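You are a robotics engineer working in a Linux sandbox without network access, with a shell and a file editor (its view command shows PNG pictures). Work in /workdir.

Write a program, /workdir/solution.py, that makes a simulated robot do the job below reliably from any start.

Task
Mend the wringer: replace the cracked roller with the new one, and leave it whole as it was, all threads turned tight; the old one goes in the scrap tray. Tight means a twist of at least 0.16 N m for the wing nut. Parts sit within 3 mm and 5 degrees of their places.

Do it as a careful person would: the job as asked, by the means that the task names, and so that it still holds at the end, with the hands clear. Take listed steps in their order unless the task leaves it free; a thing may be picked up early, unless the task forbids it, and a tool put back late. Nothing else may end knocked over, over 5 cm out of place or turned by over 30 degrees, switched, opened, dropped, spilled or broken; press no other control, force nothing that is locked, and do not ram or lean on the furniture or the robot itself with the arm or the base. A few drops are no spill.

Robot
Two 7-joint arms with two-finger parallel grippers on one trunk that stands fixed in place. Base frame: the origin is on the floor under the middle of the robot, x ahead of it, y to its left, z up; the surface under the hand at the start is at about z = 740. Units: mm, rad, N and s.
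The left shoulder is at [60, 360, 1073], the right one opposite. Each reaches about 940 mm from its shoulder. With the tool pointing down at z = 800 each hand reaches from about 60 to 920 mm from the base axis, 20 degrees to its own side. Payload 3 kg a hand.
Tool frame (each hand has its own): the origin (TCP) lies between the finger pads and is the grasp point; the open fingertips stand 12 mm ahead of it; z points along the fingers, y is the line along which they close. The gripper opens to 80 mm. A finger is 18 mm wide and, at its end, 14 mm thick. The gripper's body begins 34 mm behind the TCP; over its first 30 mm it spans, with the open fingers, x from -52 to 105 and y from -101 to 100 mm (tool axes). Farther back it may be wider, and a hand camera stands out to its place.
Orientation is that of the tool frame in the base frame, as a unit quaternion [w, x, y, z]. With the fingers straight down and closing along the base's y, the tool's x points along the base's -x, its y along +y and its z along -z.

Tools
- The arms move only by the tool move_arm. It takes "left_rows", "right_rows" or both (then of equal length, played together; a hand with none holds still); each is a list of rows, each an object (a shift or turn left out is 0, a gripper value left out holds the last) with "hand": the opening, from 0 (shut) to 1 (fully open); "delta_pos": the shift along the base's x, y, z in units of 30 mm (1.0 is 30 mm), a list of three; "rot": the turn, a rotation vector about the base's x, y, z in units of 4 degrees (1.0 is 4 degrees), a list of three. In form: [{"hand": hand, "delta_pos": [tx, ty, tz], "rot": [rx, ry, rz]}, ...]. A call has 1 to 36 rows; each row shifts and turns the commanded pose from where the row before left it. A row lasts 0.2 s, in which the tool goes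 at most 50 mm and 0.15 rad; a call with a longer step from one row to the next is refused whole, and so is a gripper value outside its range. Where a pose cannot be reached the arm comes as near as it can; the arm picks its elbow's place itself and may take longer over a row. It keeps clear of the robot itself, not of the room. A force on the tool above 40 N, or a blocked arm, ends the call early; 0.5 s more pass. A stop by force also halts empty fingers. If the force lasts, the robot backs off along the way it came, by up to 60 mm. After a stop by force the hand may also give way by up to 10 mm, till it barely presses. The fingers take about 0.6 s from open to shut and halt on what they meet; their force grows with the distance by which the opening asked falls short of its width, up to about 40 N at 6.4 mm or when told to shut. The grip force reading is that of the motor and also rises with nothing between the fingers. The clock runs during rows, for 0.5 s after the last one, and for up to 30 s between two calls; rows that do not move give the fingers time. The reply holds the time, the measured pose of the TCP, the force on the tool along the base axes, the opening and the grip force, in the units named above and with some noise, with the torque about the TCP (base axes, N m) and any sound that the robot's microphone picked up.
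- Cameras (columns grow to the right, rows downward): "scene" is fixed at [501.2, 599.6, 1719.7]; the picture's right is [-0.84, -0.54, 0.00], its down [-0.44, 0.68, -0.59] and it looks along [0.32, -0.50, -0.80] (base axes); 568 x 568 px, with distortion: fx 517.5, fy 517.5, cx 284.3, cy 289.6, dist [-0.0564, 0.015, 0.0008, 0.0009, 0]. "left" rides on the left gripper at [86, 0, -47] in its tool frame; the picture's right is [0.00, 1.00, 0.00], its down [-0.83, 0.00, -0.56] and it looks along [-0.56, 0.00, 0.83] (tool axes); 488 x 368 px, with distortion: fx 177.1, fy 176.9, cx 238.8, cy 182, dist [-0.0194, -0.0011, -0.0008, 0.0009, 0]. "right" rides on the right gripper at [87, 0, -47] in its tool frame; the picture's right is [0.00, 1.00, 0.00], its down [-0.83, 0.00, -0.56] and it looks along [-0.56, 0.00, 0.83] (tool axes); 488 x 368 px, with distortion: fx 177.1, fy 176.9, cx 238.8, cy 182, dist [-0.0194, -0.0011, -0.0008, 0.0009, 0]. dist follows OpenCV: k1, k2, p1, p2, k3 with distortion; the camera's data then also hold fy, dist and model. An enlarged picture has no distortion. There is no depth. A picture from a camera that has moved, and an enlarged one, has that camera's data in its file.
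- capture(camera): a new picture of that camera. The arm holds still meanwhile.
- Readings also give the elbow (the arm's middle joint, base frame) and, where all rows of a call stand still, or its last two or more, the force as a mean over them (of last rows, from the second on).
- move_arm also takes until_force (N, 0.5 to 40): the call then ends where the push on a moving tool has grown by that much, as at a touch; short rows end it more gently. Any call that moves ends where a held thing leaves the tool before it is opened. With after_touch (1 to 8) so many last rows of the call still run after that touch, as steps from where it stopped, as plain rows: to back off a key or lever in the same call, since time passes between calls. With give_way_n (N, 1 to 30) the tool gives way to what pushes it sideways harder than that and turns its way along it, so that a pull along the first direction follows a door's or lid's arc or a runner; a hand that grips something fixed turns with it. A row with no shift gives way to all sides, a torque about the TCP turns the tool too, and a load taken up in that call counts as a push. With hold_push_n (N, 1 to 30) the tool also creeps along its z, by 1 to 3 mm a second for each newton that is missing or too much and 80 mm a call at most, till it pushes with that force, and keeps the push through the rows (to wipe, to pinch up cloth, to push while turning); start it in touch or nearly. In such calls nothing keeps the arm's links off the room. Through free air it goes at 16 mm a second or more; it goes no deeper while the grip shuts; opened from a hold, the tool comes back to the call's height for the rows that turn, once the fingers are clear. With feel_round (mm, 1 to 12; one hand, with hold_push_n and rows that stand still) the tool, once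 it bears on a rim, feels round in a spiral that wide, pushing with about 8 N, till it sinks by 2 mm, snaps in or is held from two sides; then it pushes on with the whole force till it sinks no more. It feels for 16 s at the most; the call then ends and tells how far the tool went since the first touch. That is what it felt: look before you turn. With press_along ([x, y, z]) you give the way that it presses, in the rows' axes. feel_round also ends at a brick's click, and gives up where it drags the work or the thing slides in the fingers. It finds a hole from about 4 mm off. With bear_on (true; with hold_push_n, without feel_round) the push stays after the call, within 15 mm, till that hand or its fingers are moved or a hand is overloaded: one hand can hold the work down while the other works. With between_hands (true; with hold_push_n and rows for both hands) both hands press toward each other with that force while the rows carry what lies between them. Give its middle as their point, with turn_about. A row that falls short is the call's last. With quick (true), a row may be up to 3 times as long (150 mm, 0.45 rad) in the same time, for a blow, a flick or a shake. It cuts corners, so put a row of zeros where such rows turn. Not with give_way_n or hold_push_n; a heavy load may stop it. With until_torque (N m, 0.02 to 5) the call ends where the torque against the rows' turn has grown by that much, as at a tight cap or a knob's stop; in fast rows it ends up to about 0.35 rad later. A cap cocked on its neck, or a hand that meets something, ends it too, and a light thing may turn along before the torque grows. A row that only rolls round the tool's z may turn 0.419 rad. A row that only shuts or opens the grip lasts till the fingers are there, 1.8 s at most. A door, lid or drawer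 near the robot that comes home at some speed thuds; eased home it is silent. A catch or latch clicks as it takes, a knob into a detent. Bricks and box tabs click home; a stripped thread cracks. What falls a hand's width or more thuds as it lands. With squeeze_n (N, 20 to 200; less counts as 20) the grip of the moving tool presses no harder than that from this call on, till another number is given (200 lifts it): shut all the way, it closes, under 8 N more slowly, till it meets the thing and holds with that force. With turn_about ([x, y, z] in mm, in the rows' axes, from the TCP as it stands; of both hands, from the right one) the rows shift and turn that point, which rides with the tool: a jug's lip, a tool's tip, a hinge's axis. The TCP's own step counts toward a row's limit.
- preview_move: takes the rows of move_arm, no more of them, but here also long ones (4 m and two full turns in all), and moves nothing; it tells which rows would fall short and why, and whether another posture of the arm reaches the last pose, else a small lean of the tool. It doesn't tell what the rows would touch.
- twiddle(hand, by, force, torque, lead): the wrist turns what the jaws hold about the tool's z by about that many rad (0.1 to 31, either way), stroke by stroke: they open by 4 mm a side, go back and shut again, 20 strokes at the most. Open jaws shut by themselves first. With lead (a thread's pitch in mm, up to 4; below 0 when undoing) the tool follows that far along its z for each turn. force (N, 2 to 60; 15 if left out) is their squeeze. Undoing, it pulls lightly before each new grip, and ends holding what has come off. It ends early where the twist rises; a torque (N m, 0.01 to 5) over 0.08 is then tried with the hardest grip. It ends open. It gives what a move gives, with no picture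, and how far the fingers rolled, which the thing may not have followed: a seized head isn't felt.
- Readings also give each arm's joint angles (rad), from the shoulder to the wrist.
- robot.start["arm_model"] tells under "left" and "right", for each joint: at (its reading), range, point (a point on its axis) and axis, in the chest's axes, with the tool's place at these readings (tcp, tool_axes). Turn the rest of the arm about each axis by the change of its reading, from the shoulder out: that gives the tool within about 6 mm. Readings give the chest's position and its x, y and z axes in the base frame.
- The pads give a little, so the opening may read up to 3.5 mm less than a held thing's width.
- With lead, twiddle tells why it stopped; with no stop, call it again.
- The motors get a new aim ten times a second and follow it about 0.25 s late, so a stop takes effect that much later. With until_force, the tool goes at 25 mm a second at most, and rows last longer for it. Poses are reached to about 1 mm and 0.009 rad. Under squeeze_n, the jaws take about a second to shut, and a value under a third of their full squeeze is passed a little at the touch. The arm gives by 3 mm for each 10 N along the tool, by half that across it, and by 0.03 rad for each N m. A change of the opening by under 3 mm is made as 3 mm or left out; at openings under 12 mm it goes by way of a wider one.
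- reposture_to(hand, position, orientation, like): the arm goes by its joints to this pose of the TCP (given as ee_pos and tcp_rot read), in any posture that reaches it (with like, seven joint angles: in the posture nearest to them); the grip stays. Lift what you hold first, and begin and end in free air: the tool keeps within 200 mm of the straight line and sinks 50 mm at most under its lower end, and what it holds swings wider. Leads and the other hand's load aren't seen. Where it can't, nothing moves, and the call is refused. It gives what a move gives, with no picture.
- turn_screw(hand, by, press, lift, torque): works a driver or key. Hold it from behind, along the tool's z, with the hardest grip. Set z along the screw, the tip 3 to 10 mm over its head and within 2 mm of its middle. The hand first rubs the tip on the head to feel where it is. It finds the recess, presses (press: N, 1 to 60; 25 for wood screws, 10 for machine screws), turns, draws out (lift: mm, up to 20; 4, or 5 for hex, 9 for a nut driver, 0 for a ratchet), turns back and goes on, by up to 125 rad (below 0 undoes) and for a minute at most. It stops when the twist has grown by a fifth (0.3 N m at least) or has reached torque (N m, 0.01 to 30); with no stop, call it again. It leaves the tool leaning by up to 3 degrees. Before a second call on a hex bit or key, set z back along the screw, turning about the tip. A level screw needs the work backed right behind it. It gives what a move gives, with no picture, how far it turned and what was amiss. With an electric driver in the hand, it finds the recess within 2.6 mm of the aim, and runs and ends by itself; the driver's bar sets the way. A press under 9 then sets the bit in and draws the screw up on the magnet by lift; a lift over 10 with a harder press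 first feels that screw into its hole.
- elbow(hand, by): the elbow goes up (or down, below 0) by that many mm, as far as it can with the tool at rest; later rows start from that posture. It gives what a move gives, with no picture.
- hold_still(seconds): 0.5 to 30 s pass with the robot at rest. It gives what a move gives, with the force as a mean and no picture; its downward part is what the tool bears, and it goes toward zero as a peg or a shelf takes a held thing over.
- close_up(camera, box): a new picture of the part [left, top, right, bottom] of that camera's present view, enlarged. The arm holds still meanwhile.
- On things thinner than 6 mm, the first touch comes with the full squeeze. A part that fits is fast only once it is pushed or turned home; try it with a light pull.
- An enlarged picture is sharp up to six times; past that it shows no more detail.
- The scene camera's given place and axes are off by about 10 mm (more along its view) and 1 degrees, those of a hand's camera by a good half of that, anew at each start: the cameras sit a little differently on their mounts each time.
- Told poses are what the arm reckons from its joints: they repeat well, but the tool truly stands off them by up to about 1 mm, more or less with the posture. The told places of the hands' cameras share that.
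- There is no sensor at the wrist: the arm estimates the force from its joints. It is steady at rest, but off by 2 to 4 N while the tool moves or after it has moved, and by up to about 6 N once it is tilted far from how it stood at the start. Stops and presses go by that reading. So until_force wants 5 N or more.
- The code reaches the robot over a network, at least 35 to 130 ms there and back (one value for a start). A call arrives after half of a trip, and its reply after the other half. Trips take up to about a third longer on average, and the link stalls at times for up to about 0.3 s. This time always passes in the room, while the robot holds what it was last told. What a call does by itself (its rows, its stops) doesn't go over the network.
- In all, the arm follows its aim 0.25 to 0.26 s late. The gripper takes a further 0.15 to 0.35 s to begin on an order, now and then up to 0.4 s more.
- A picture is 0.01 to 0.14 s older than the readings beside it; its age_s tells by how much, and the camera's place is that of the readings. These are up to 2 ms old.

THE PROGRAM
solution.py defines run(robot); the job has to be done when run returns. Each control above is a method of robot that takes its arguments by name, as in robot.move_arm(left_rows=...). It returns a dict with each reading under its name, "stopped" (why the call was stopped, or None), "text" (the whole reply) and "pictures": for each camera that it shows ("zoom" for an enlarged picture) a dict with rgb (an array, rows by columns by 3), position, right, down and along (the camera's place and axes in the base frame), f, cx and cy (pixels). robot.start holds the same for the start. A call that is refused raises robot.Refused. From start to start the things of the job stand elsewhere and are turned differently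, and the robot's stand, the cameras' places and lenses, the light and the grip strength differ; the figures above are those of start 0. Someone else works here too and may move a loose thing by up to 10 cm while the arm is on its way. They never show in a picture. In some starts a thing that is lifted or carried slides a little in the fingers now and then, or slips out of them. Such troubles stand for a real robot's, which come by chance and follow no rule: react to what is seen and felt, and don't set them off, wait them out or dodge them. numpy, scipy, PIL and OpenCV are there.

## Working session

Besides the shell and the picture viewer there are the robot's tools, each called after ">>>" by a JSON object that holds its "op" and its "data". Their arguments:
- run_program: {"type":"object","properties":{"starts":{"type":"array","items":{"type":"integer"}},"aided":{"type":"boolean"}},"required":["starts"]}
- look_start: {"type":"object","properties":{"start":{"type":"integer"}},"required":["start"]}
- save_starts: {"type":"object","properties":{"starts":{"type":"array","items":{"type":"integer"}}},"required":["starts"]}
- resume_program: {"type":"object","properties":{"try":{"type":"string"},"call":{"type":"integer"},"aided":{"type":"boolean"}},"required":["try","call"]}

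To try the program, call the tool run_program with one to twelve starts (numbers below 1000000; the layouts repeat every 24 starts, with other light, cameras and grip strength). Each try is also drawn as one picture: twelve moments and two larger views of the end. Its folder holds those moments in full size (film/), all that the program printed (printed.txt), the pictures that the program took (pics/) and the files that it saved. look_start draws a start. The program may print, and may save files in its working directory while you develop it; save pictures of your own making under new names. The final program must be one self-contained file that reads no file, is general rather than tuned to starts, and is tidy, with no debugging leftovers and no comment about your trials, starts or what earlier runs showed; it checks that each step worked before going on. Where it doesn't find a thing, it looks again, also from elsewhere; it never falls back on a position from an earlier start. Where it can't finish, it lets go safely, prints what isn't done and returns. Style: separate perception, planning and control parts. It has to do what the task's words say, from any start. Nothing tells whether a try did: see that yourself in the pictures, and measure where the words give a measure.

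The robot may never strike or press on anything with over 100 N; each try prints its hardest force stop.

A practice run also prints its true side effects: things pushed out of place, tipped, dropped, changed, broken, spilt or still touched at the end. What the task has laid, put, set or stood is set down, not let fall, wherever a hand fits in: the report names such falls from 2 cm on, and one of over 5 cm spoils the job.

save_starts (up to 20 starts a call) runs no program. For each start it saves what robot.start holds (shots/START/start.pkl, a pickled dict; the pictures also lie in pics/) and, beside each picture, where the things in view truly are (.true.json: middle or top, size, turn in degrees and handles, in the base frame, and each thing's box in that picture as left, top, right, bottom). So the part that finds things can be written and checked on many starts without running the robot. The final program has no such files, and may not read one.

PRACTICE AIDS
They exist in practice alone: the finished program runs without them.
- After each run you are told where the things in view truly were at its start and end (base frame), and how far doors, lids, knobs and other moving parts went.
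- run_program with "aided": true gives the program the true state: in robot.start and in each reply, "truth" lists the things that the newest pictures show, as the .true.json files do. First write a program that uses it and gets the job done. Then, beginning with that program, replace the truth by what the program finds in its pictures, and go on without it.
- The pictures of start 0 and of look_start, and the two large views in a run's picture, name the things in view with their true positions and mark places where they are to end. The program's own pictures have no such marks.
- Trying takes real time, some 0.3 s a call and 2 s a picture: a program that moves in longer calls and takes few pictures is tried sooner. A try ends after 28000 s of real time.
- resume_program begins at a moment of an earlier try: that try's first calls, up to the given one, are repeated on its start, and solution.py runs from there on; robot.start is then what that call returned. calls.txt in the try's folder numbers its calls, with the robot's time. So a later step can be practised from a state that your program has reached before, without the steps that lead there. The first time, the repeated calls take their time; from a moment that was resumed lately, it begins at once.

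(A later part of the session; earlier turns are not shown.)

```bash
cd /workdir; cat src/3_perception.py
```

```text
# ======================================================================================
# Perception
# ======================================================================================

GOOD_SUPPORT = 0.58
SURE_SUPPORT = 0.76


class Mount:
    """How a camera truly sits, relative to its told pose."""

    def __init__(self, pose=IDENTITY):
        self.pose = pose


def told_pose(picture):
    axes = np.c_[picture["right"], picture["down"], picture["along"]]
    return make_pose(picture["position"], Rotation.from_matrix(axes).as_matrix())


class View:
    """A picture as a pinhole image in logarithmic colours, with the hands that stood in it."""

    def __init__(self, picture, mount, hands=()):
        self.f, self.centre = picture["f"], np.array([picture["cx"], picture["cy"]])
        rgb = picture["rgb"]
        if "dist" in picture:
            lenses = [np.array([[self.f, 0, self.centre[0]], [0, fy, self.centre[1]], [0, 0, 1]])
                      for fy in (picture["fy"], self.f)]
            rgb = cv2.undistort(rgb, lenses[0], np.array(picture["dist"], float), None, lenses[1])
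        self.colours = cv2.GaussianBlur(np.log(rgb.astype(np.float32) + 30), (0, 0), 0.7)
        self.size = np.array(rgb.shape[1::-1])
        self.told, self.mount, self.hands = told_pose(picture), mount, list(hands)

    @property
    def pose(self):
        return self.told @ self.mount.pose

    def project(self, points):
        """The pixels of base-frame points, and whether they lie inside the picture."""
        local = transform(inverse(self.pose), points)
        pixels = self.centre + self.f * local[..., :2] / np.maximum(local[..., 2:], 1e-3)
        return pixels, (local[..., 2] > 15) & ((pixels > 3) & (pixels < self.size - 4)).all(-1)

    def sees(self, points, things=()):
        seen = self.project(points)[1]
        for thing in [*self.hands, *things]:
            if seen.any():
                seen[seen] = ~thing.hides(place_of(self.pose), points[seen])
        return seen

    def sample(self, pixels):
        """The colours at a two-dimensional array of pixels."""
        return cv2.remap(self.colours, np.clip(pixels, -9, 9999).astype(np.float32), None,
                         cv2.INTER_LINEAR, borderMode=cv2.BORDER_REPLICATE)

    def tint_map(self, grid, tint, scenery=()):
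        """The tint at a grid of points, with NaN where they are not seen."""
        values = self.sample(self.project(grid)[0]) @ np.float32(tint)
        return np.where(self.sees(grid, scenery), values, np.nan)


class Edges:
    """The edges that a thing should show in a view, and the colour steps found across them."""

    FAINTEST = 0.05

    def __init__(self, view, thing, others):
        self.view, self.thing = view, thing
        eye = place_of(view.pose)
        nearest = max(thing.distance(eye), 40)
        points, steps = thing.shape.outline(transform(inverse(thing.pose), eye), np.clip(6 * nearest / view.f, 0.8, 6))
        seen = view.sees(transform(thing.pose, points), others)
        self.points, steps = points[seen], steps[seen]
        self.to_camera = inverse(view.pose) @ thing.pose
        self.seen_from_camera = transform(self.to_camera, self.points)
        self.scales = view.f / self.seen_from_camera[:, 2]
        self.pixels = view.project(transform(thing.pose, self.points))[0]
        along = view.project(transform(thing.pose, self.points + steps))[0] - self.pixels
        self.lengths = np.minimum(np.linalg.norm(along, axis=1), 10)
        self.tangents = unit(along)
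        self.normals = self.tangents[:, ::-1] * [1, -1]

    def spreads(self, doubt):
        """A doubt in mm, as pixels at each point."""
        return np.clip(doubt * self.scales, 1.2, 30)

    def strengths(self, reach):
        """Offsets along the normals in half pixels, and how strong the colour step is at each."""
        offsets = np.arange(-2 * reach - 2, 2 * reach + 3) / 2
        lines = self.pixels[:, None] + offsets[:, None] * self.normals[:, None]
        colours = sum(self.view.sample(lines + aside * self.tangents[:, None]) for aside in (-1.5, 0, 1.5)) / 3
        return offsets[2:-2], np.linalg.norm(colours[:, 4:] - colours[:, :-4], axis=2)

    def match(self, spreads):
        """For each point, the offset of the likeliest colour step, and how clear that is (0 to 1)."""
        offsets, strength = self.strengths(int(2.5 * spreads.max()) + 1)
        offsets, before, middle, after = offsets[1:-1], strength[:, :-2], strength[:, 1:-1], strength[:, 2:]
        peaks = (middle >= before) & (middle > after) & (middle > self.FAINTEST)
        likelihood = peaks * np.sqrt(middle) * np.exp(-0.5 * (offsets / spreads[:, None]) ** 2)
        best = np.arange(len(middle)), likelihood.argmax(1)
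        bend = np.minimum(before[best] - 2 * middle[best] + after[best], -1e-6)
        found = offsets[best[1]] + np.clip((before[best] - after[best]) / bend / 4, -0.5, 0.5)
        return found, peaks[best] * np.minimum(middle[best] / 0.2, 1)

    def jacobians(self):
        """How the points move along their normals with a twist of the thing, and of the camera."""
        seen = self.seen_from_camera
        rate = np.c_[self.normals, -(self.normals * seen[:, :2]).sum(1) / seen[:, 2]] * self.scales[:, None]
        local = rate @ self.to_camera[:3, :3]
        return np.c_[local, np.radians(np.cross(self.points, local))], -np.c_[rate, np.radians(np.cross(seen, rate))]


def freedom(mm, degrees):
    """Standard deviations of a pose along and about its own axes."""
    return np.r_[np.broadcast_to(mm, 3), np.broadcast_to(degrees, 3)].astype(float)


def level_freedom(pose, mm, degrees):
    """The same, from standard deviations along a pose's heading, across it and upward."""
    shares = (turn(Z, -heading(pose)) @ pose)[:3, :3].T ** 2
    return np.sqrt(np.r_[shares @ np.square(mm), shares @ np.square(degrees)])


def visible_edges(views, things, scenery):
    found = [Edges(view, thing, [*things, *scenery]) for view in views for thing in things]
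    return [edges for edges in found if len(edges.points)]


def align(views, things, free, doubt, scenery=(), rounds=8):
    """Moves the things and mounts in `free` until the things' edges lie on those in the views.

    `free` maps each of them to the standard deviations of its present pose, `doubt` is how far
    off the edges may be at first, and `scenery` is what may hide them.
    """
    slots = {item: slice(6 * k, 6 * k + 6) for k, item in enumerate(free)}
    priors = {item: item.pose for item in free}
    stiffness = 1 / np.concatenate(list(free.values())) ** 2
    for reach in np.geomspace(doubt, 0.3, rounds):
        terms = []
        for edges in visible_edges(views, things, scenery):
            spreads = edges.spreads(reach)
            offsets, clarity = edges.match(spreads)
            rows = np.zeros((len(offsets), len(stiffness)))
            for item, jacobian in zip((edges.thing, edges.view.mount), edges.jacobians()):
                if item in slots:
                    rows[:, slots[item]] = jacobian
            terms.append((rows, offsets, spreads, clarity * edges.lengths / 8))
        if not terms:
            return
        rows, offsets, spreads, weights = map(np.concatenate, zip(*terms))
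        drift = np.concatenate([to_twist(inverse(priors[item]) @ item.pose) for item in free])
        step = np.zeros(len(stiffness))
        for tolerance in (2, 1, 0.7, 0.5, 0.5):
            misfit = (offsets - rows @ step) / (tolerance * spreads)
            weighted = rows.T * weights * (1.2 / spreads) / (1 + misfit ** 2) ** 2
            step = np.linalg.solve(weighted @ rows + np.diag(stiffness), weighted @ offsets - stiffness * drift)
        for item, slot in slots.items():
            item.pose = item.pose @ from_twist(step[slot])


def support(views, things, scenery=(), tolerance=0.3, by_ends=False):
    """The share of the things' visible outline that lies on edges in the views.

    Most of a long thing's outline still matches when it is shifted along itself. With `by_ends`,
    the share is therefore capped by that of the edges which run across the thing.
    """
    total, matched = np.zeros((2, 2))
    for edges in visible_edges(views, things, scenery):
        spreads = edges.spreads(tolerance)
        offsets, clarity = edges.match(spreads)
        lengths = np.array([edges.lengths, edges.lengths * (edges.jacobians()[0][:, 0] / edges.scales) ** 2])
        total += lengths.sum(1)
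        matched += lengths @ (np.sqrt(clarity) * (np.abs(offsets) < spreads))
    return min(matched[0] / max(total[0], 150), 0.15 + 1.4 * (matched[1] + 2) / (total[1] + 2) if by_ends else 1)


def scan(views, thing, leeway, scenery):
    """Moves a thing, within its leeway, to where most colour steps meet its outline."""
    found = visible_edges(views, [thing], scenery)
    if not found:
        return
    rates = np.concatenate([edges.jacobians()[0] for edges in found])
    reach = int(np.clip(4 * np.linalg.norm(rates * leeway, axis=1).mean(), 5, 90))
    gains = np.concatenate([np.tanh(edges.strengths(reach)[1] / 0.3) * edges.lengths[:, None] for edges in found])
    few = slice(None, None, len(rates) // 400 + 1)
    rates, gains = rates[few], np.float32(gains[few])
    random = np.random.default_rng(0)
    elite = random.normal(size=(40, 6)) * 1.3 * leeway
    for _ in range(7):
        spread = elite - elite.mean(0)
        twists = np.r_[elite, elite.mean(0) + random.normal(size=(1500, len(elite))) @ spread / 5.5]
        blur = max(0.3 * (spread @ rates.T).std(0).mean(), 1)
        soft = cv2.GaussianBlur(gains, (int(6 * blur) | 1, 1), blur)
        columns = np.clip(np.rint(2 * (twists @ rates.T + reach)).astype(int), 0, 4 * reach)
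        scores = soft[np.arange(len(rates)), columns].sum(1) * (1 - 0.005 * ((twists / leeway) ** 2).sum(1))
        elite = twists[np.argsort(-scores)[:40]]
    thing.pose = thing.pose @ from_twist(elite[0])


def best_fit(views, shape, guesses, leeway, scenery=(), by_ends=False):
    """Fits a shape from each of several poses; gives the best pose and its support."""
    fits = [(-np.inf, None, 0.0)]
    for guess, scans in itertools.product(guesses, (0, 2)):
        thing = Thing(shape, guess)
        for share in (1, 0.4)[:scans]:
            scan(views, thing, share * leeway, scenery)
        align(views, [thing], {thing: leeway}, 1.5, scenery, rounds=6)
        quality = support(views, [thing], scenery, 0.3 if len(views) == 1 else 0.55, by_ends)
        excess = np.maximum(np.abs(to_twist(inverse(guess) @ thing.pose)) / leeway - 2.2, 0)
        fits.append((quality - min(0.06 * excess @ excess, 0.15), thing.pose, quality))
    return max(fits, key=lambda fit: fit[0])[1:]


def level_grid(centre, radius, height, cell):
    axis = np.arange(-radius, radius + cell / 2, cell)
    xs, ys = np.meshgrid(centre[0] + axis, centre[1] + axis)
    return np.dstack([xs, ys, np.full(xs.shape, height)])


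def peaks_of(scores, apart, count):
    """The indices of the highest local maxima of a map."""
    tops = np.argwhere((scores == cv2.dilate(scores, np.ones((apart, apart), np.uint8))) & (scores > 0))
    return sorted(map(tuple, tops), key=lambda index: -scores[index])[:count]


def patch_masks(length, width, cell, angle):
    """Averaging masks for a turned rectangle, and for a strip beside each of its four sides."""
    gap = 4 + 0.1 * width
    grid = level_grid((0, 0), cell * np.ceil((np.hypot(length, width) / 2 + gap + 12) / cell), 0, cell)
    x, y = np.moveaxis(transform(turn(Z, -angle), grid)[..., :2], -1, 0)
    along, across = np.abs(x) < length / 2, np.abs(y) < width / 2
    masks = [along & across]
    masks += [along & (np.abs(side * y - width / 2 - gap - 5) < 5) for side in BOTH]
    masks += [across & (np.abs(end * x - length / 2 - gap - 5) < 5) for end in BOTH]
    return [np.float32(mask / mask.sum()) for mask in masks]


def spot(view, kind, centre, radius, floor, scenery, count=3):
    """Places and headings on a level floor at which a part's tint stands out as its outline would."""
    length, width, height = kind.patch
    cell = min(4.0, width / 7)
    grid = level_grid(centre, radius + length / 2, floor + height, cell)
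    tint = view.tint_map(grid, kind.tint, scenery)
    unseen = np.isnan(tint)
    if unseen.all():
        return []
    tint[unseen] = np.median(tint[~unseen])
    angles = np.arange(0, 180, np.clip(np.degrees(0.6 * width / length), 4, 20))
    scores = []
    for angle in angles:
        inside, *around = [cv2.filter2D(tint, -1, mask) for mask in patch_masks(length, width, cell, angle)]
        scores.append(inside - (np.mean(around, axis=0) + np.max(around, axis=0)) / 2)
    best, which = np.max(scores, axis=0), np.argmax(scores, axis=0)
    return [shift(*grid[index][:2], floor) @ turn(Z, angles[which[index]])
            for index in peaks_of(best, int(40 / cell) | 1, count) if best[index] > 0.1]


def spot_wringer(views):
    """Poses at which the wringer may stand: where two green posts rise at the right distance."""
    cell, heights = 5, TABLE_HEIGHT + np.arange(30, 140, 20)
    column = 0
    for height in heights:
        grid = level_grid((700, 0), 450, height, cell)
        green = np.array([view.tint_map(grid, (-1, 1, 0)) for view in views])
        votes = np.where(np.isnan(green), 0.25, np.clip(green / 0.15 - 0.9, 0, 1))
        column = column + np.float32(votes.min(0) * ((~np.isnan(green)).sum(0) > 1))
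    column = cv2.GaussianBlur(column, (0, 0), 2)
    posts = [(column[index], grid[index][:2]) for index in peaks_of(column, 9, 6)]
    guesses = []
    for (strength, first), (other_strength, second) in itertools.combinations(posts, 2):
        span = (first - second) * np.sign(first[1] - second[1])
        if abs(np.linalg.norm(span) - 246) < 45:
            pose = shift(*(first + second) / 2, TABLE_HEIGHT) @ turn(Z, np.degrees(np.arctan2(span[1], span[0])))
            guesses.append((strength * other_strength, pose))
    return [pose for _, pose in sorted(guesses, key=lambda guess: -guess[0])[:3]]


class TableTop:
    """Where the wood of the table top shows, and where its left and right sides are."""

    CELL = 6

    def __init__(self, views, frame):
        self.grid = level_grid(place_of(frame.pose), 900, frame.pose[2, 3], self.CELL)
        distance = frame.distance(self.grid)
        votes = np.zeros(distance.shape, np.float32)
        for view in views:
            warmth = view.tint_map(self.grid, (1, -1.35, 0.35))
            beside = warmth[(distance > 40) & (distance < 140) & ~np.isnan(warmth)]
            if len(beside) > 200:
                votes += np.nan_to_num(np.clip(warmth - np.percentile(beside, 65) + 0.08, -0.04, 0.06))
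        wood = cv2.morphologyEx(np.uint8(cv2.GaussianBlur(votes, (0, 0), 1) > 0.005), cv2.MORPH_OPEN, np.ones((7, 7)))
        labels = cv2.connectedComponents(wood | (distance < 60))[1]
        top = labels == labels.flat[distance.argmin()]
        near = top[:, np.abs(self.grid[0, :, 0] - frame.pose[0, 3]) < 150]
        ys = np.where(near, self.grid[:, :1, 1], np.nan)[:, near.any(0)]
        self.sides = np.median(np.nanmin(ys, axis=0)), np.median(np.nanmax(ys, axis=0))
        top = binary_fill_holes(top)
        self.to_edge = self.CELL * (distance_transform_edt(top) - distance_transform_edt(~top))

    def cells(self, points):
        index = np.rint((points[..., :2] - self.grid[0, 0, :2]) / self.CELL)
        return np.clip(index, 0, len(self.grid) - 1).astype(np.int32)

    def margin(self, point):
        """How far a point lies inside the table's edges; negative outside."""
        column, row = self.cells(point)
        return self.to_edge[row, column]

    def room(self, taken):
        """A map of the distance from the things in `taken`, each with its margin."""
        free = np.ones(self.to_edge.shape, np.uint8)
        for thing, margin in taken:
            outline = cv2.convexHull(self.cells(thing.points()))
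            cv2.fillConvexPoly(free, outline, 0)
            cv2.polylines(free, [outline], True, 0, int(2 * margin / self.CELL) + 1)
        return self.CELL * distance_transform_edt(free)


def calibrate(views, wringer, mount):
    """Finds a camera's mount and the wringer's pose from views all round it; gives their support.

    Views from above tell the height only weakly, so that is drawn toward the nominal one.
    """
    fits = [(view, *best_fit([view], wringer.shape, [wringer.pose], freedom(10, (0.6, 0.6, 1)))) for view in views]
    good = [(view, pose) for view, pose, quality in fits if quality > GOOD_SUPPORT]
    if len(good) < 4:
        return 0.0
    rows = np.concatenate([np.c_[np.eye(3), -view.pose[:3, :3]] for view, _ in good])
    solution = np.linalg.lstsq(rows, np.concatenate([place_of(pose) for _, pose in good]), rcond=None)[0]
    wringer.pose = shift(*solution[:3]) @ turn(Z, np.median([heading(pose) for _, pose in good]))
    mount.pose = mount.pose @ shift(*solution[3:])
    views = [view for view, _ in good]
    align(views, [wringer], {wringer: freedom(3, (0.1, 0.1, 1)), mount: freedom(4, 0.8)}, 3, rounds=10)
    wringer.pose = raised(wringer.pose, np.clip(0.8 * (TABLE_HEIGHT - wringer.pose[2, 3]), -2.5, 2.5))
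    align(views, [wringer], {wringer: freedom((1, 1, 0.005), (0.1, 0.1, 0.5)), mount: freedom(3, 0.4)}, 2)
    return support(views, [wringer])
```

```bash
cd /workdir; cat src/4_planning.py
```

```text
# ======================================================================================
# Planning
# ======================================================================================

DOWN = turn(Y, 180)
CAMERA_DIP = 56.0       # of a hand camera's view below the horizontal while the tool points down
FULL_OPENING = 80.0
LOOK_BACK = 70.0        # from a grasp to the pose that looks at it
STEEPEST = 52.0         # tilt of the tool
TILTED = [turn(Y, tilt) @ DOWN for tilt in sorted(range(-50, 51), key=abs)]
REGRASP_COST = 200.0
FLIP_COST = 60.0        # of building a part in end for end
ROLL_COST = 3.0         # for each degree by which a part lies on its side or its back
CLEARANCE = 14.0        # of a moving hand and its load
CARRY_HEIGHT = 58.0     # of a load: above any loose thing on the table, yet with little way to fall

# From the wrist: z along the forearm, y along the wrist's hinge, where its housing stands out
FOREARM = Shape([cylinder(57, (-250, 55)), box((-46, 46), (0, 131), (-125, 50))])


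def finger_solids(opening):
    section = np.array([(0, 12), (0, -34), (34, -34), (30, -14), (16, 12)]) + (opening / 2, 0)
    return [prism(section, (-9, 9), turn(Z, 90 * side) @ turn(X, 90)) for side in BOTH]


@functools.cache
def hand_shape(opening):
    """The room that a hand takes up: its fingers, its body, the camera's bracket across that, and the wrist."""
    return Shape(finger_solids(opening) + [box((-33, 33), (-103, 103), (-100, -33)),
                                           box((-54, 108), (-26, 26), (-100, -33)),
                                           box((-56, 56), (-105, 105), (-170, -100)),
                                           box((-65, 65), (-65, 65), (-270, -170))])


@functools.cache
def hand_front(opening):
    """What a hand hides from its own camera."""
    return Shape(finger_solids(opening) + [box((-52, 38), (-101, 101), (-64, -34))], grain=3)


def tool_yaw(tool):
    return np.degrees(np.arctan2(-tool[0, 1], tool[1, 1]))


def tool_tilt(tool):
    return 180 - slant(tool)


@dataclass(frozen=True, eq=False)
class Hold:
    """A way to grip a part."""

    cost: float
    pose: np.ndarray            # of the tool in the part's frame
    width: float                # between the fingers; 0 if they only bear on the part
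    delivers: bool = False      # whether the part can be built in with it
    lifts: bool = True          # whether it can carry the part, or only slide it
    low: bool = False           # whether the fingertips go down to the face that the part lies on
    overturns: bool = False     # whether tilting the hand turns the part over
    play: float = 22.0          # of the open fingers round the part

    @property
    def opening(self):
        return round(self.width + self.play)


@functools.cache
def grips_of(kind):
    """The holds across an upright part."""
    small = kind is NUT
    offsets = range(-kind.grip_span, kind.grip_span + 1, 12)
    leans = range(-36, 37, 6) if small else (-34, -26, -18, -12, -6, 0, 6, 12, 18, 26, 34)
    sways = (-18, -9, 0, 9, 18) if small else (0,)
    return [Hold(0.3 * abs(offset) + 0.006 * offset ** 2 + 1.5 * abs(lean) + abs(sway) + 8 * rank,
                 turn(Z, flip + sway) @ shift(offset, 0, height) @ turn(Y, lean) @ DOWN, kind.width,
                 delivers=abs(offset) < 30 and abs(lean) <= (0 if small else 18), lifts=abs(offset) <= kind.lift_span)
            for offset, lean, sway, flip, (rank, height)
            in itertools.product(offsets, leans, sways, (0, 180), enumerate(kind.grip_heights))]


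@functools.cache
def leg_pinches():
    """Holds on a leg of the yoke."""
    return [Hold(20 + 4 * back, shift(end * 115, y, z) @ turn(X, angle) @ turn(Z, flip) @ DOWN @ shift(z=-back),
                 16, overturns=True)
            for end, y, z, angle, flip, back
            in itertools.product(BOTH, (-8, 0, 8), (-8, -13, -18), range(0, 360, 6), (90, -90), (3, 5.5, 8))]


def low_holds(pose):
    """Holds on a nut however it lies, best from wing tip to wing tip."""
    holds = []
    for yaw, lean in itertools.product(range(0, 360, 15), range(-40, 41, 8)):
        by_tips, aside = yaw % 180 == 90, np.clip(lean / 4, -6, 6)
        x, y, _ = transform(pose, (0, 0, 7 if by_tips else -1))
        height = NUT.shape.bottom(pose) + 1.2 + (9 - abs(aside)) * abs(np.sin(np.radians(lean)))
        tool = shift(x, y, height) @ turn(Z, heading(pose) + yaw) @ turn(Y, lean) @ DOWN @ shift(aside, 0, -12)
        across = transform(inverse(tool) @ pose, NUT.shape.starts)[:, 1]
        holds.append(Hold(30 + 0.1 * lean ** 2 + (0 if by_tips else 100 + abs(wrap(yaw, 180))),
                          inverse(pose) @ tool @ shift(y=(across.min() + across.max()) / 2),
                          np.ptp(across), low=True, overturns=by_tips))
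    return holds


@functools.cache
def cramped_holds():
    """Holds on a roller that lies close to something: on its axle, or high up with the fingers barely open."""
    pinches = [Hold(90 + abs(lean), turn(Z, flip) @ shift(end * 115, 0, 1) @ turn(Y, end * lean) @ DOWN, 16,
                    lifts=False)
               for end, flip, lean in itertools.product(BOTH, (0, 180), (0, 12, 24, 36))]
    return pinches + [Hold(70 + 0.3 * abs(offset) + abs(lean),
                           turn(Z, flip) @ shift(offset, 0, 8) @ turn(Y, lean) @ DOWN, 44, lifts=False, play=6)
                      for offset, flip, lean in itertools.product(range(-72, 73, 24), (0, 180), (-12, 0, 12))]


def fingertip_drags(kind, pose):
    """Ways to bear on the top of a part: with the shut fingers, or on a nut with one finger of the open hand."""
    top, holds = transform(pose, kind.shape.starts)[:, 2].max(), []
    offsets = np.unique(np.linspace(-kind.grip_span, kind.grip_span, 7))
    fingers, leans = ((0, 1, -1), range(-36, 37, 6)) if kind is NUT else ((0,), range(-36, 37, 12))
    for offset, yaw, lean, finger in itertools.product(offsets, range(0, 360, 30), leans, fingers):
        x, y, _ = transform(pose, (offset, 0, {BAR: 0, NUT: -3}.get(kind, kind.grip_heights[0])))
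        tip = shift(x, y, top + 3) @ turn(Z, heading(pose) + yaw) @ turn(Y, lean) @ DOWN
        holds.append(Hold(300 + 0.3 * abs(offset) + 0.5 * abs(lean) + 0.3 * abs(wrap(yaw, 90)) + 40 * abs(finger),
                          inverse(pose) @ tip @ shift(9 * np.sign(lean), finger * (FULL_OPENING / 2 + 7), -12), 0,
                          lifts=False, play=FULL_OPENING * abs(finger)))
    return holds


def holds_on(kind, pose):
    if kind.round:
        return grips_of(kind) + cramped_holds()
    special = low_holds(pose) if kind is NUT else leg_pinches() if kind is YOKE else []
    return grips_of(kind) + special + fingertip_drags(kind, pose)


@functools.cache
def crowding(kind, hold):
    """The cost of how near the open hand comes to the part in a hold."""
    part = Thing(kind.shape, IDENTITY)
    if Thing(hand_front(round(hold.width + 6)), hold.pose).gap_to(part) < 1:
        return np.inf
    gap = Thing(hand_shape(hold.opening), hold.pose).gap_to(part)
    return 4 * max(9 - gap, 0) if gap >= 2 else np.inf


def likeness(tool, other):
    """From 1 for two poses with the same fingertips and wrist, to 0 for two that are well apart."""
    return max(1 - max(separation(backed(tool, back), backed(other, back)) for back in (0, 200)) / 80, 0)


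def sagged(grip):
    """How a heavy part may come to hang in the fingers: by a degree for each mm that it is held off its middle."""
    return turn(Y, -grip[0, 3]) @ grip


def rolled(kind, pose):
    """Poses that mean the same for a round part, each with the cost of tilting the hand to it."""
    if not kind.round:
        return [(0, pose)]
    along = pose[:3, 0]
    upright = make_pose(place_of(pose), np.c_[along, unit(np.cross(Z, along)), unit(Z - along[2] * along)])
    return [(abs(tilt), upright @ turn(X, tilt)) for tilt in range(-36, 37, 6)]


def landing(kind, pose):
    """The roll at which a part comes to lie when it is let go in this attitude, and the cost of that."""
    if kind.round:
        return 0, 3 * abs(angle_between(pose[:3, 0], Z) - 90)
    if slant(pose) <= kind.rights_at:
        return 0, ROLL_COST * slant(pose)
    rest = min(kind.rests, key=lambda rest: abs(slant(pose) - rest))
    drop = abs(slant(pose) - rest)
    return np.copysign(rest, pose[2, 1]), ROLL_COST * rest + 2 * drop if rest and drop < 13 else np.inf


def levelled(kind, grip, opening):
    """The most nearly upright pose in which a gripped part can be set on the plane z = 0, with its cost."""
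    def lowered(pose):
        pose = make_pose((0, 0, 0), (turn(Z, -heading(pose)) @ pose)[:3, :3])
        return raised(pose, -kind.shape.bottom(pose))

    def hand_cost(pose):
        tool = lowered(pose) @ inverse(grip)
        fingers, hand = hand_front(opening).bottom(tool), hand_shape(opening).bottom(tool)
        return 0 if fingers > -6 and hand >= min(fingers, 4) else np.inf

    poses = [tilted @ grip for tilted in TILTED]
    cost, pose = cheapest([(landing(kind, pose)[1], pose) for pose in poses], hand_cost)
    if pose is None:
        return cost, None
    return cost, raised(lowered(pose), max(-hand_shape(opening).bottom(lowered(pose) @ inverse(grip)), 0))


@functools.cache
def best_holds(kind, roll, slack=3):
    """The best holds for a part that rests at this roll on a bare table, each with its cost over the very best."""
    pose, least, found = kind.shape.resting(roll), np.inf, []
    for hold in sorted(holds_on(kind, pose), key=lambda hold: hold.cost):
        tool = pose @ hold.pose
        if (hold.lifts and hold.cost < least + slack and tool_tilt(tool) < STEEPEST
                and hand_shape(hold.opening).bottom(tool) > -0.5 and crowding(kind, hold) < np.inf):
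            cost = hold.cost + crowding(kind, hold) + levelled(kind, inverse(hold.pose), hold.opening)[0]
            found.append((cost, hold))
            least = min(least, cost)
    return [(cost - least, hold) for cost, hold in found if cost < least + slack]


def cheapest(options, extra_cost):
    """Of (cost, option) pairs, the one that is cheapest with its extra cost; None if none will do."""
    best = (np.inf, None)
    for cost, option in sorted(options, key=lambda pair: pair[0]):
        if cost >= best[0]:
            break
        cost += extra_cost(option)
        if cost < best[0]:
            best = (cost, option)
    return best


def rising(value, ease, limit, slope):
    """A cost that is nothing up to `ease`, then grows, steeply near `limit`, and is endless past that."""
    share = (value - ease) / (limit - ease)
    return np.inf if share > 1 else slope * max(share, 0) + 500 * max(share - 0.8, 0)


class Reach:
    """Where an arm can put its tool."""

    WRIST_BACK, WRIST_OFFSET, LONGEST = 207.0, 88.0, 711.0
    MIDDLE_TWIST, TWIST_RANGE = -45.0, 162.0

    def __init__(self, shoulder):
        self.shoulder = shoulder
        self.side = np.sign(shoulder[1])
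        self.home = shift(560, self.side * 400, 1090) @ turn(Y, 10) @ DOWN

    def bearing(self, tool):
        x, y, _ = place_of(tool) - self.shoulder
        return np.degrees(np.arctan2(y, x))

    def span(self, pose):
        """The level distance of a pose from the shoulder."""
        return np.linalg.norm((place_of(pose) - self.shoulder)[:2])

    def twist(self, tool):
        """About how far the last joint is from the middle of its range."""
        return wrap(self.side * (tool_yaw(tool) - self.bearing(tool)) - self.MIDDLE_TWIST)

    def twisted(self, tool, twist):
        """The pose turned about the vertical till it has that twist."""
        spin = turn(Z, self.side * (twist - self.twist(tool)))
        return make_pose(place_of(tool), (spin @ tool)[:3, :3])

    def wrist(self, tool):
        """The place of the wrist, seen from the shoulder."""
        axis = tool[:3, 2]
        on_axis = place_of(tool) - self.WRIST_BACK * axis - self.shoulder
        return on_axis - self.WRIST_OFFSET * unit(on_axis - (on_axis @ axis) * axis)

    def stretch(self, tool):
        return np.linalg.norm(self.wrist(tool))

    def eased(self, tool):
        """The pose tilted about the fingers, as little as will bring the wrist well within reach."""
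        axis = turn(Z, self.bearing(tool))[:3, 1]
        poses = (make_pose(place_of(tool), (turn(axis, -tilt) @ tool)[:3, :3]) for tilt in range(0, 41, 2))
        return next((pose for pose in poses if self.stretch(pose) < self.LONGEST - 4), tool)

    def can_leave(self, tool):
        """Whether the tool can both take a pose and withdraw from it."""
        return all(self.stretch(backed(tool, back)) < self.LONGEST + 4 for back in (0, LOOK_BACK))

    def forearm(self, tool):
        """The forearm, as low as the elbow may hold it."""
        wrist = self.wrist(tool)
        along, hinge = unit(wrist), -self.side * unit(np.cross(wrist, tool[:3, 2]))
        pose = make_pose(self.shoulder + wrist, np.c_[np.cross(hinge, along), hinge, along])
        return Thing(FOREARM, pose @ turn(Y, -self.side * 10))

    def strain(self, tool):
        stretch = self.stretch(tool)
        if stretch < 380 or tool_tilt(tool) > STEEPEST:
            return np.inf
        return rising(stretch, 675, self.LONGEST, 18) + rising(abs(self.twist(tool)), 105, self.TWIST_RANGE, 18)

    def line(self, start, target, step, turn_step):
        """Poses along a straight move, which turns the way round that the wrist allows."""
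        spin = self.side * (self.twist(target) - self.twist(start)) + self.bearing(target) - self.bearing(start)
        tilt = to_twist(turn(Z, -spin) @ target @ inverse(start))[3:]
        way = place_of(target) - place_of(start)
        count = int(max(np.linalg.norm(way) / step, (abs(spin) + np.linalg.norm(tilt)) / turn_step)) + 1
        return [make_pose(place_of(start) + share * way, (turn(Z, share * spin) @ turn(tilt, share) @ start)[:3, :3])
                for share in np.linspace(0, 1, count + 1)[1:]]

    def path(self, stops, step, turn_step):
        return [pose for leg in itertools.pairwise(stops) for pose in self.line(*leg, step, turn_step)]


class Planner:
    """Chooses grasps, places, viewpoints and routes for one arm."""

    def __init__(self, reach, world, team):
        self.reach, self.world, self.team = reach, world, team

    def serves(self, part):
        """Whether this arm is one to bring a part to where it is to go."""
        goal = self.world.destinations(part)[0]
        return self.reach.side * goal[1, 3] > 0 if part.kind is NUT else self.reach.span(goal) < 870

    def arm_cost(self, tool):
        """The cost of a pose for the arm: its strain, and how near its forearm comes to the wringer."""
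        cost = self.reach.strain(tool)
        if cost < np.inf and (self.reach.shoulder + self.reach.wrist(tool))[2] < self.world.table_height + 330:
            forearm = self.reach.forearm(tool)
            room = min(forearm.gap_to(thing) for thing in (self.world.frame, self.world.bar) if thing.pose is not None)
< truncated lines 319-331 >
...s:
            if cost < np.inf:
                hand = Thing(shape, pose)
                room = min(hand.gap_to(thing) for thing in obstacles)
                cost += rising(-room, -8, 0.5, 10) * (1 if pose is tool else 0.2)
        return cost

    def arrival(self, part, grip):
        """The best pose in which a gripped part can be brought to where it is to go, with its cost."""
        kind, world = part.kind, self.world
        if kind is NUT and not self.serves(part):
            return np.inf, None
        options = [(cost + 5 * rank + (FLIP_COST if flip and kind in (BAR, YOKE) else 0), pose @ turn(Z, flip))
                   for rank, goal in enumerate(world.destinations(part))
                   for cost, pose in rolled(kind, goal) for flip in (0, 180)]
        obstacles = world.things(part, world.tray, *([world.bar] if kind is NUT else []))
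        return cheapest(options, lambda pose: self.visit_cost(pose @ inverse(grip), kind.width + 10,
                                                              kind.entry + 20, obstacles))

    @functools.cache
    def onward_holds(self, part, roll, slack):
        """The best holds, with their costs, for this arm to bring on a part that rests at this roll."""
        if roll or part.kind not in (YOKE, BAR):
            return best_holds(part.kind, roll, slack)
        holds = [(hold.cost + self.arrival(part, inverse(hold.pose))[0], hold)
                 for hold in grips_of(part.kind) if hold.delivers]
        return sorted((pair for pair in holds if pair[0] < np.inf), key=lambda pair: pair[0])[:8]

    def regrip_cost(self, part, place, roll, obstacles, slack=3):
        """The cost of taking a part well where it rests at this roll, for an arm that can bring it on."""
        pose = place @ part.shape.resting(roll)
        options = [(cost, (planner, hold)) for planner in self.team if planner.serves(part)
                   for cost, hold in planner.onward_holds(part, roll, slack)]

        def extra_cost(option):
            planner, hold = option
            return planner.visit_cost(pose @ hold.pose, hold.opening, 50, obstacles)

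        return cheapest(options, extra_cost)[0] - min((cost for cost, _ in options), default=0)

    def clear_slides(self, part):
        """The shifts along the table that take a part to where its middle can be gripped, with their costs.

        A bar that stands on edge is dragged straight across, which tips it flat.
        """
        world, obstacles = self.world, self.world.things(part)
        start = shift(*part.pose[:2, 3], max(part.bottom(), world.table_height)) @ turn(Z, heading(part.pose))
        leeways = [min(part.gap_to(thing) - 1, 3) for thing in obstacles]
        roll, brink = landing(part.kind, part.pose)[0], 75 if part.kind.round else 40
        shifts, slides = itertools.product(range(-160, 161, 20), range(-100, 101, 20)), []
        if part.kind is BAR and roll:
            roll, shifts = 0, [(0, side * aside) for side in BOTH for aside in (40, 60, 80, 100)]
        for along, aside in shifts:
            way = start[:3, :3] @ (along, aside, 0)
            cost = 0.2 * np.linalg.norm(way) + rising(-world.table.margin(place_of(start) + way), -120, -brink, 20)
            passes = [Thing(part.shape, shift(*share * way) @ part.pose) for share in np.linspace(0, 1, 6)[1:]]
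            if cost < np.inf and all(each.gap_to(thing) > leeway for each in passes
                                     for thing, leeway in zip(obstacles, leeways)):
                cost += self.regrip_cost(part, shift(*way) @ start, roll, obstacles, 3 + ROLL_COST * abs(roll))
                slides.append((cost + ROLL_COST * abs(roll), way))
        return [(cost, way) for cost, way in slides if cost < np.inf]

    def slide(self, part, tool, opening, slides):
        """The best of those shifts for a hand that grips the part at `tool`, with its cost."""
        obstacles = self.world.things(part)
        return cheapest(slides, lambda way: sum(self.visit_cost(shift(*share * way) @ tool, opening, 0, obstacles)
                                                for share in (1 / 3, 2 / 3, 1)) / 3)

    def grasp(self, part, to_deliver, avoid=()):
        """The cost of the best grasp and of what follows it, its hold, and the part's pose as the hold means it.

        With `to_deliver`, a hold that takes the part straight to where it is to go is preferred.
        Tool poses like those in `avoid` are shunned.
        """
        kind, holds, obstacles = part.kind, holds_on(part.kind, part.pose), self.world.things(part)
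        options = [(hold.cost + cost + REGRASP_COST * (not hold.lifts), (hold, pose))
                   for cost, pose in rolled(kind, part.pose)
                   for hold in holds if tool_tilt(pose @ hold.pose) < STEEPEST]
        slides = functools.cache(self.clear_slides)

        @functools.cache
        def carrying_cost(hold):
            grip = inverse(hold.pose)
            cost = levelled(kind, grip, hold.opening)[0]
            if not to_deliver:
                return cost
            return min(cost + REGRASP_COST, self.arrival(part, grip)[0] if hold.delivers else np.inf)

        def extra_cost(option):
            hold, pose = option
            tool = pose @ hold.pose
            cost = self.visit_cost(tool, hold.opening, kind.entry + 20, obstacles)
            if cost < np.inf:
                cost += crowding(kind, hold) + 40 * sum(likeness(tool, other) for other in avoid)
            if cost == np.inf:
                return cost
            return cost + (carrying_cost(hold) if hold.lifts else self.slide(part, tool, hold.opening, slides(part))[0])

        cost, option = cheapest(options, extra_cost)
        hold, pose = option or (None, None)
        if hold and hold.lifts and (not to_deliver or carrying_cost(hold) >= REGRASP_COST):
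            cost += min(0.5 * self.parking(part, inverse(hold.pose), hold.opening)[0], 1000)
        return cost, hold, pose

    def parking(self, part, grip, opening, avoid=()):
        """A pose on the bare table that is easy to take again, with its cost.

        It keeps off the table's edges, off other things, and off those in `avoid` by the margin given with each.
        """
        world, kind = self.world, part.kind
        attitude, goal = levelled(kind, grip, opening)[1], world.destinations(part)[0]
        if attitude is None:
            return np.inf, None
        taken = [(thing, 25 if thing in (world.new_roller, world.tray) else 0) for thing in world.things(part)]
        maps = world.table.to_edge, world.table.room([*taken, *avoid]), world.table.room([(world.frame, 0)])
        spots = np.array([(x, y, world.table_height) for x in range(400, 900, 12)
                          for y in np.arange(world.table.sides[0] + 130, world.table.sides[1] - 130, 12)])
        spots = spots[np.linalg.norm((spots - self.reach.shoulder)[:, :2], axis=1) < 900]
        carry = sum(np.linalg.norm((spots - place_of(pose))[:, :2], axis=1) for pose in (part.pose, goal))
        half = kind.shape.starts[:, 0].max()
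        options = []
        for angle in heading(goal) + np.arange(0, 360, 15):
            spine = transform(turn(Z, angle), np.outer(np.linspace(-half, half, 11), X))
            columns, rows = world.table.cells(spots[:, None] + spine).T
            edge, room, lane = (distances[rows, columns].min(0) - kind.width / 2 for distances in maps)
            costs = (1.5 * np.maximum(85 - edge, 0) + np.maximum(50 - room, 0)
                     + (0 if kind is NUT else 0.8) * np.maximum(130 - lane, 0)
                     + 0.07 * carry + 0.04 * abs(wrap(angle - heading(goal))))
            fit = (edge > (50 if kind.round else 25)) & (room > 14)
            options += [(cost, (place, angle)) for cost, place in zip(costs[fit], spots[fit])]
        obstacles = [*world.things(part), Thing(ROLLER_SHAPE, world.destinations(world.old_roller)[0])]
        wanted = [Thing(ROLLER_SHAPE, pose) for pose in world.kept_free if not kind.round]
        roll = landing(kind, attitude)[0]

        def extra_cost(option):
            place = shift(*option[0]) @ turn(Z, option[1])
            tool = place @ attitude @ inverse(grip)
            cost = self.reach.strain(raised(tool, LOOK_BACK)) + self.reach.strain(backed(tool, LOOK_BACK))
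            if cost < np.inf:
                room = min(Thing(hand_shape(opening), tool).gap_to(thing) for thing in obstacles)
                cost += rising(-room, -26, -8, 20) + self.arm_cost(tool)
            if cost < np.inf:
                cost += min(self.regrip_cost(part, place, roll, obstacles), 2 * REGRASP_COST)
                cost += 40 * any(Thing(part.shape, place @ attitude).gap_to(roller) < 25 for roller in wanted)
            return cost

        cost, option = cheapest(options, extra_cost)
        return cost, None if option is None else shift(*option[0]) @ turn(Z, option[1]) @ attitude

    def regrasp_places(self):
        """A place, if there is one, where the new roller could be laid down to be gripped anew."""
        roller = self.world.new_roller
        _, hold = best_holds(roller.kind, 0)[0]
        place = self.parking(roller, inverse(hold.pose), hold.opening)[1]
        return [] if place is None else [place]

    def viewpoint(self, camera, target, wish, movers, obstacles, avoid=()):
        """The tool pose whose camera looks at a point most nearly as wished: (azimuth, dip, distance).

        A hand with a load looks past it, to one side.
        """
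        options, asides = [], (0,) if len(movers) == 1 else (160, -160)
        for *change, aside in itertools.product((0, 15, -15, 30, -30, 60, -60), (0, 10, -10, -20),
                                                (0, 40, 90, 160, 260), asides):
            azimuth, dip, distance = np.add(wish, change)
            rotation = turn(Z, azimuth) @ turn(Y, dip - CAMERA_DIP) @ DOWN @ make_pose((0, 0, 0), camera[:3, :3])
            options.append((np.abs(change) @ (1, 1.5, 0.3),
                            shift(*target) @ rotation @ shift(aside, 0, -distance) @ inverse(camera)))
        sides = self.world.table.sides if self.world.table else (-np.inf, np.inf)

        def extra_cost(tool):
            if tool_tilt(tool) > 42 or not sides[0] + 120 < tool[1, 3] < sides[1] - 120:
                return np.inf
            cost = self.arm_cost(tool)
            if cost == np.inf or any(separation(tool, other) < 50 for other in avoid):
                return np.inf
            return cost if self.room(tool, movers, obstacles) > 2 * CLEARANCE else np.inf

        return cheapest(options, extra_cost)[1]

    def room(self, tool, movers, obstacles):
        """How far `movers`, pairs of a shape and its pose in the tool, keep off the table and the obstacles."""
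        things = [Thing(shape, tool @ held) for shape, held in movers]
        return min(*(thing.bottom() - self.world.table_height for thing in things),
                   *(thing.gap_to(obstacle) for thing in things for obstacle in obstacles))

    def route(self, start, target, movers, obstacles):
        """The stops of the lowest clear way to a target at one height; None if there is none."""
        def lifted(pose, height):
            return raised(pose, max(height - pose[2, 3], 0))

        for detour, height in itertools.product(((), (self.reach.home,)), range(760, 1180, 20)):
            if height >= min(start[2, 3], target[2, 3]) - 20:
                stops = [self.reach.eased(lifted(start, height)), *detour, lifted(target, height)]
                if all(self.reach.stretch(pose) < Reach.LONGEST + 4 and self.room(pose, movers, obstacles) > CLEARANCE
                       for pose in [stops[0], *self.reach.path(stops, 20, 10)]):
                    return [*stops, target]
        return None

    def skim(self, corners, movers, load):
        """Stops along a track, each as low as the load, which is the last of the movers, can be carried there."""
        track, obstacles = [corners[0], *self.reach.path(corners, 24, 8)], self.world.things(load)
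        heights = np.array([pose[2, 3] for pose in track])
        for index, pose in enumerate(track[1:-1], 1):
            lowest = raised(pose, self.world.table_height + CARRY_HEIGHT - load.shape.bottom(pose @ movers[-1][1]))
            extra = STUD_TOP + 40 - CARRY_HEIGHT
            while extra > 0 and (spare := self.room(raised(lowest, extra), movers, obstacles) - CLEARANCE) > 6:
                extra = max(extra - spare, 0)
            heights[index] = lowest[2, 3] + extra
        apart = np.abs(np.subtract.outer(*2 * [np.arange(len(track))]))
        heights = (heights - 45 * np.maximum(apart - 1, 0)).max(1)
        return [raised(pose, height - pose[2, 3]) for pose, height in zip(track, heights)] + [corners[-1]]

    def hazard(self, stops, load, grip):
        """The harm that a fall might do along a way: more from a height, near an edge and onto other things."""
        world, total = self.world, 0.0
        loose = [world.tray] + [part for part in world.parts if part is not load and world.is_aside(part)]
        for tool in self.reach.path(stops, 25, 9):
            height = load.shape.bottom(tool @ grip) - world.table_height
            fallen = Thing(load.shape, raised(tool @ grip, 8 - height))
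            gap = min(fallen.gap_to(world.frame), fallen.gap_to(world.crank))
            by_wringer = (10 if load.kind.round else 4) if gap < 5 else 2 * (gap < 55)
            on_parts = sum(1 if part.kind is NUT else 4 for part in loose if fallen.gap_to(part) < 8)
            far = max(self.reach.span(fallen.pose) - 780, 0) / 20
            near_edge = max(100 - world.table.margin(place_of(fallen.pose)), 0) / 80
            total += (height + 20) * (1 + by_wringer + on_parts + far + near_edge)
        return total

    def carrying_route(self, start, target, movers, obstacles, load):
        """The stops of a way that keeps a load low and over the bare table; None if there is none."""
        order = 1 if start[2, 3] > target[2, 3] else -1
        high, low = [start, target][::order]
        along, across, _ = self.world.frame.pose[:3, :3].T
        abreast = along * (along @ (place_of(low) - place_of(high)))
        tracks = [[high, low]] + [[high, *(shift(*aside * across + share * abreast) @ high for share in shares), low]
                                  for aside in (90, 135, -90, -135) for shares in ((0,), (0, 0.5), (0, 0.85))]
        ways = [self.skim(track[::order], movers, load) for track in tracks
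                if all(self.reach.strain(corner) < np.inf for corner in track[1:-1])]

        def blocked(stops):
            free = all(self.arm_cost(tool) < np.inf and self.room(tool, movers, obstacles) > CLEARANCE - 2
                       for tool in stops[1:-2])
            return 0 if free else np.inf

        return cheapest([(self.hazard([start, *stops], load, movers[-1][1]), stops) for stops in ways], blocked)[1]
```

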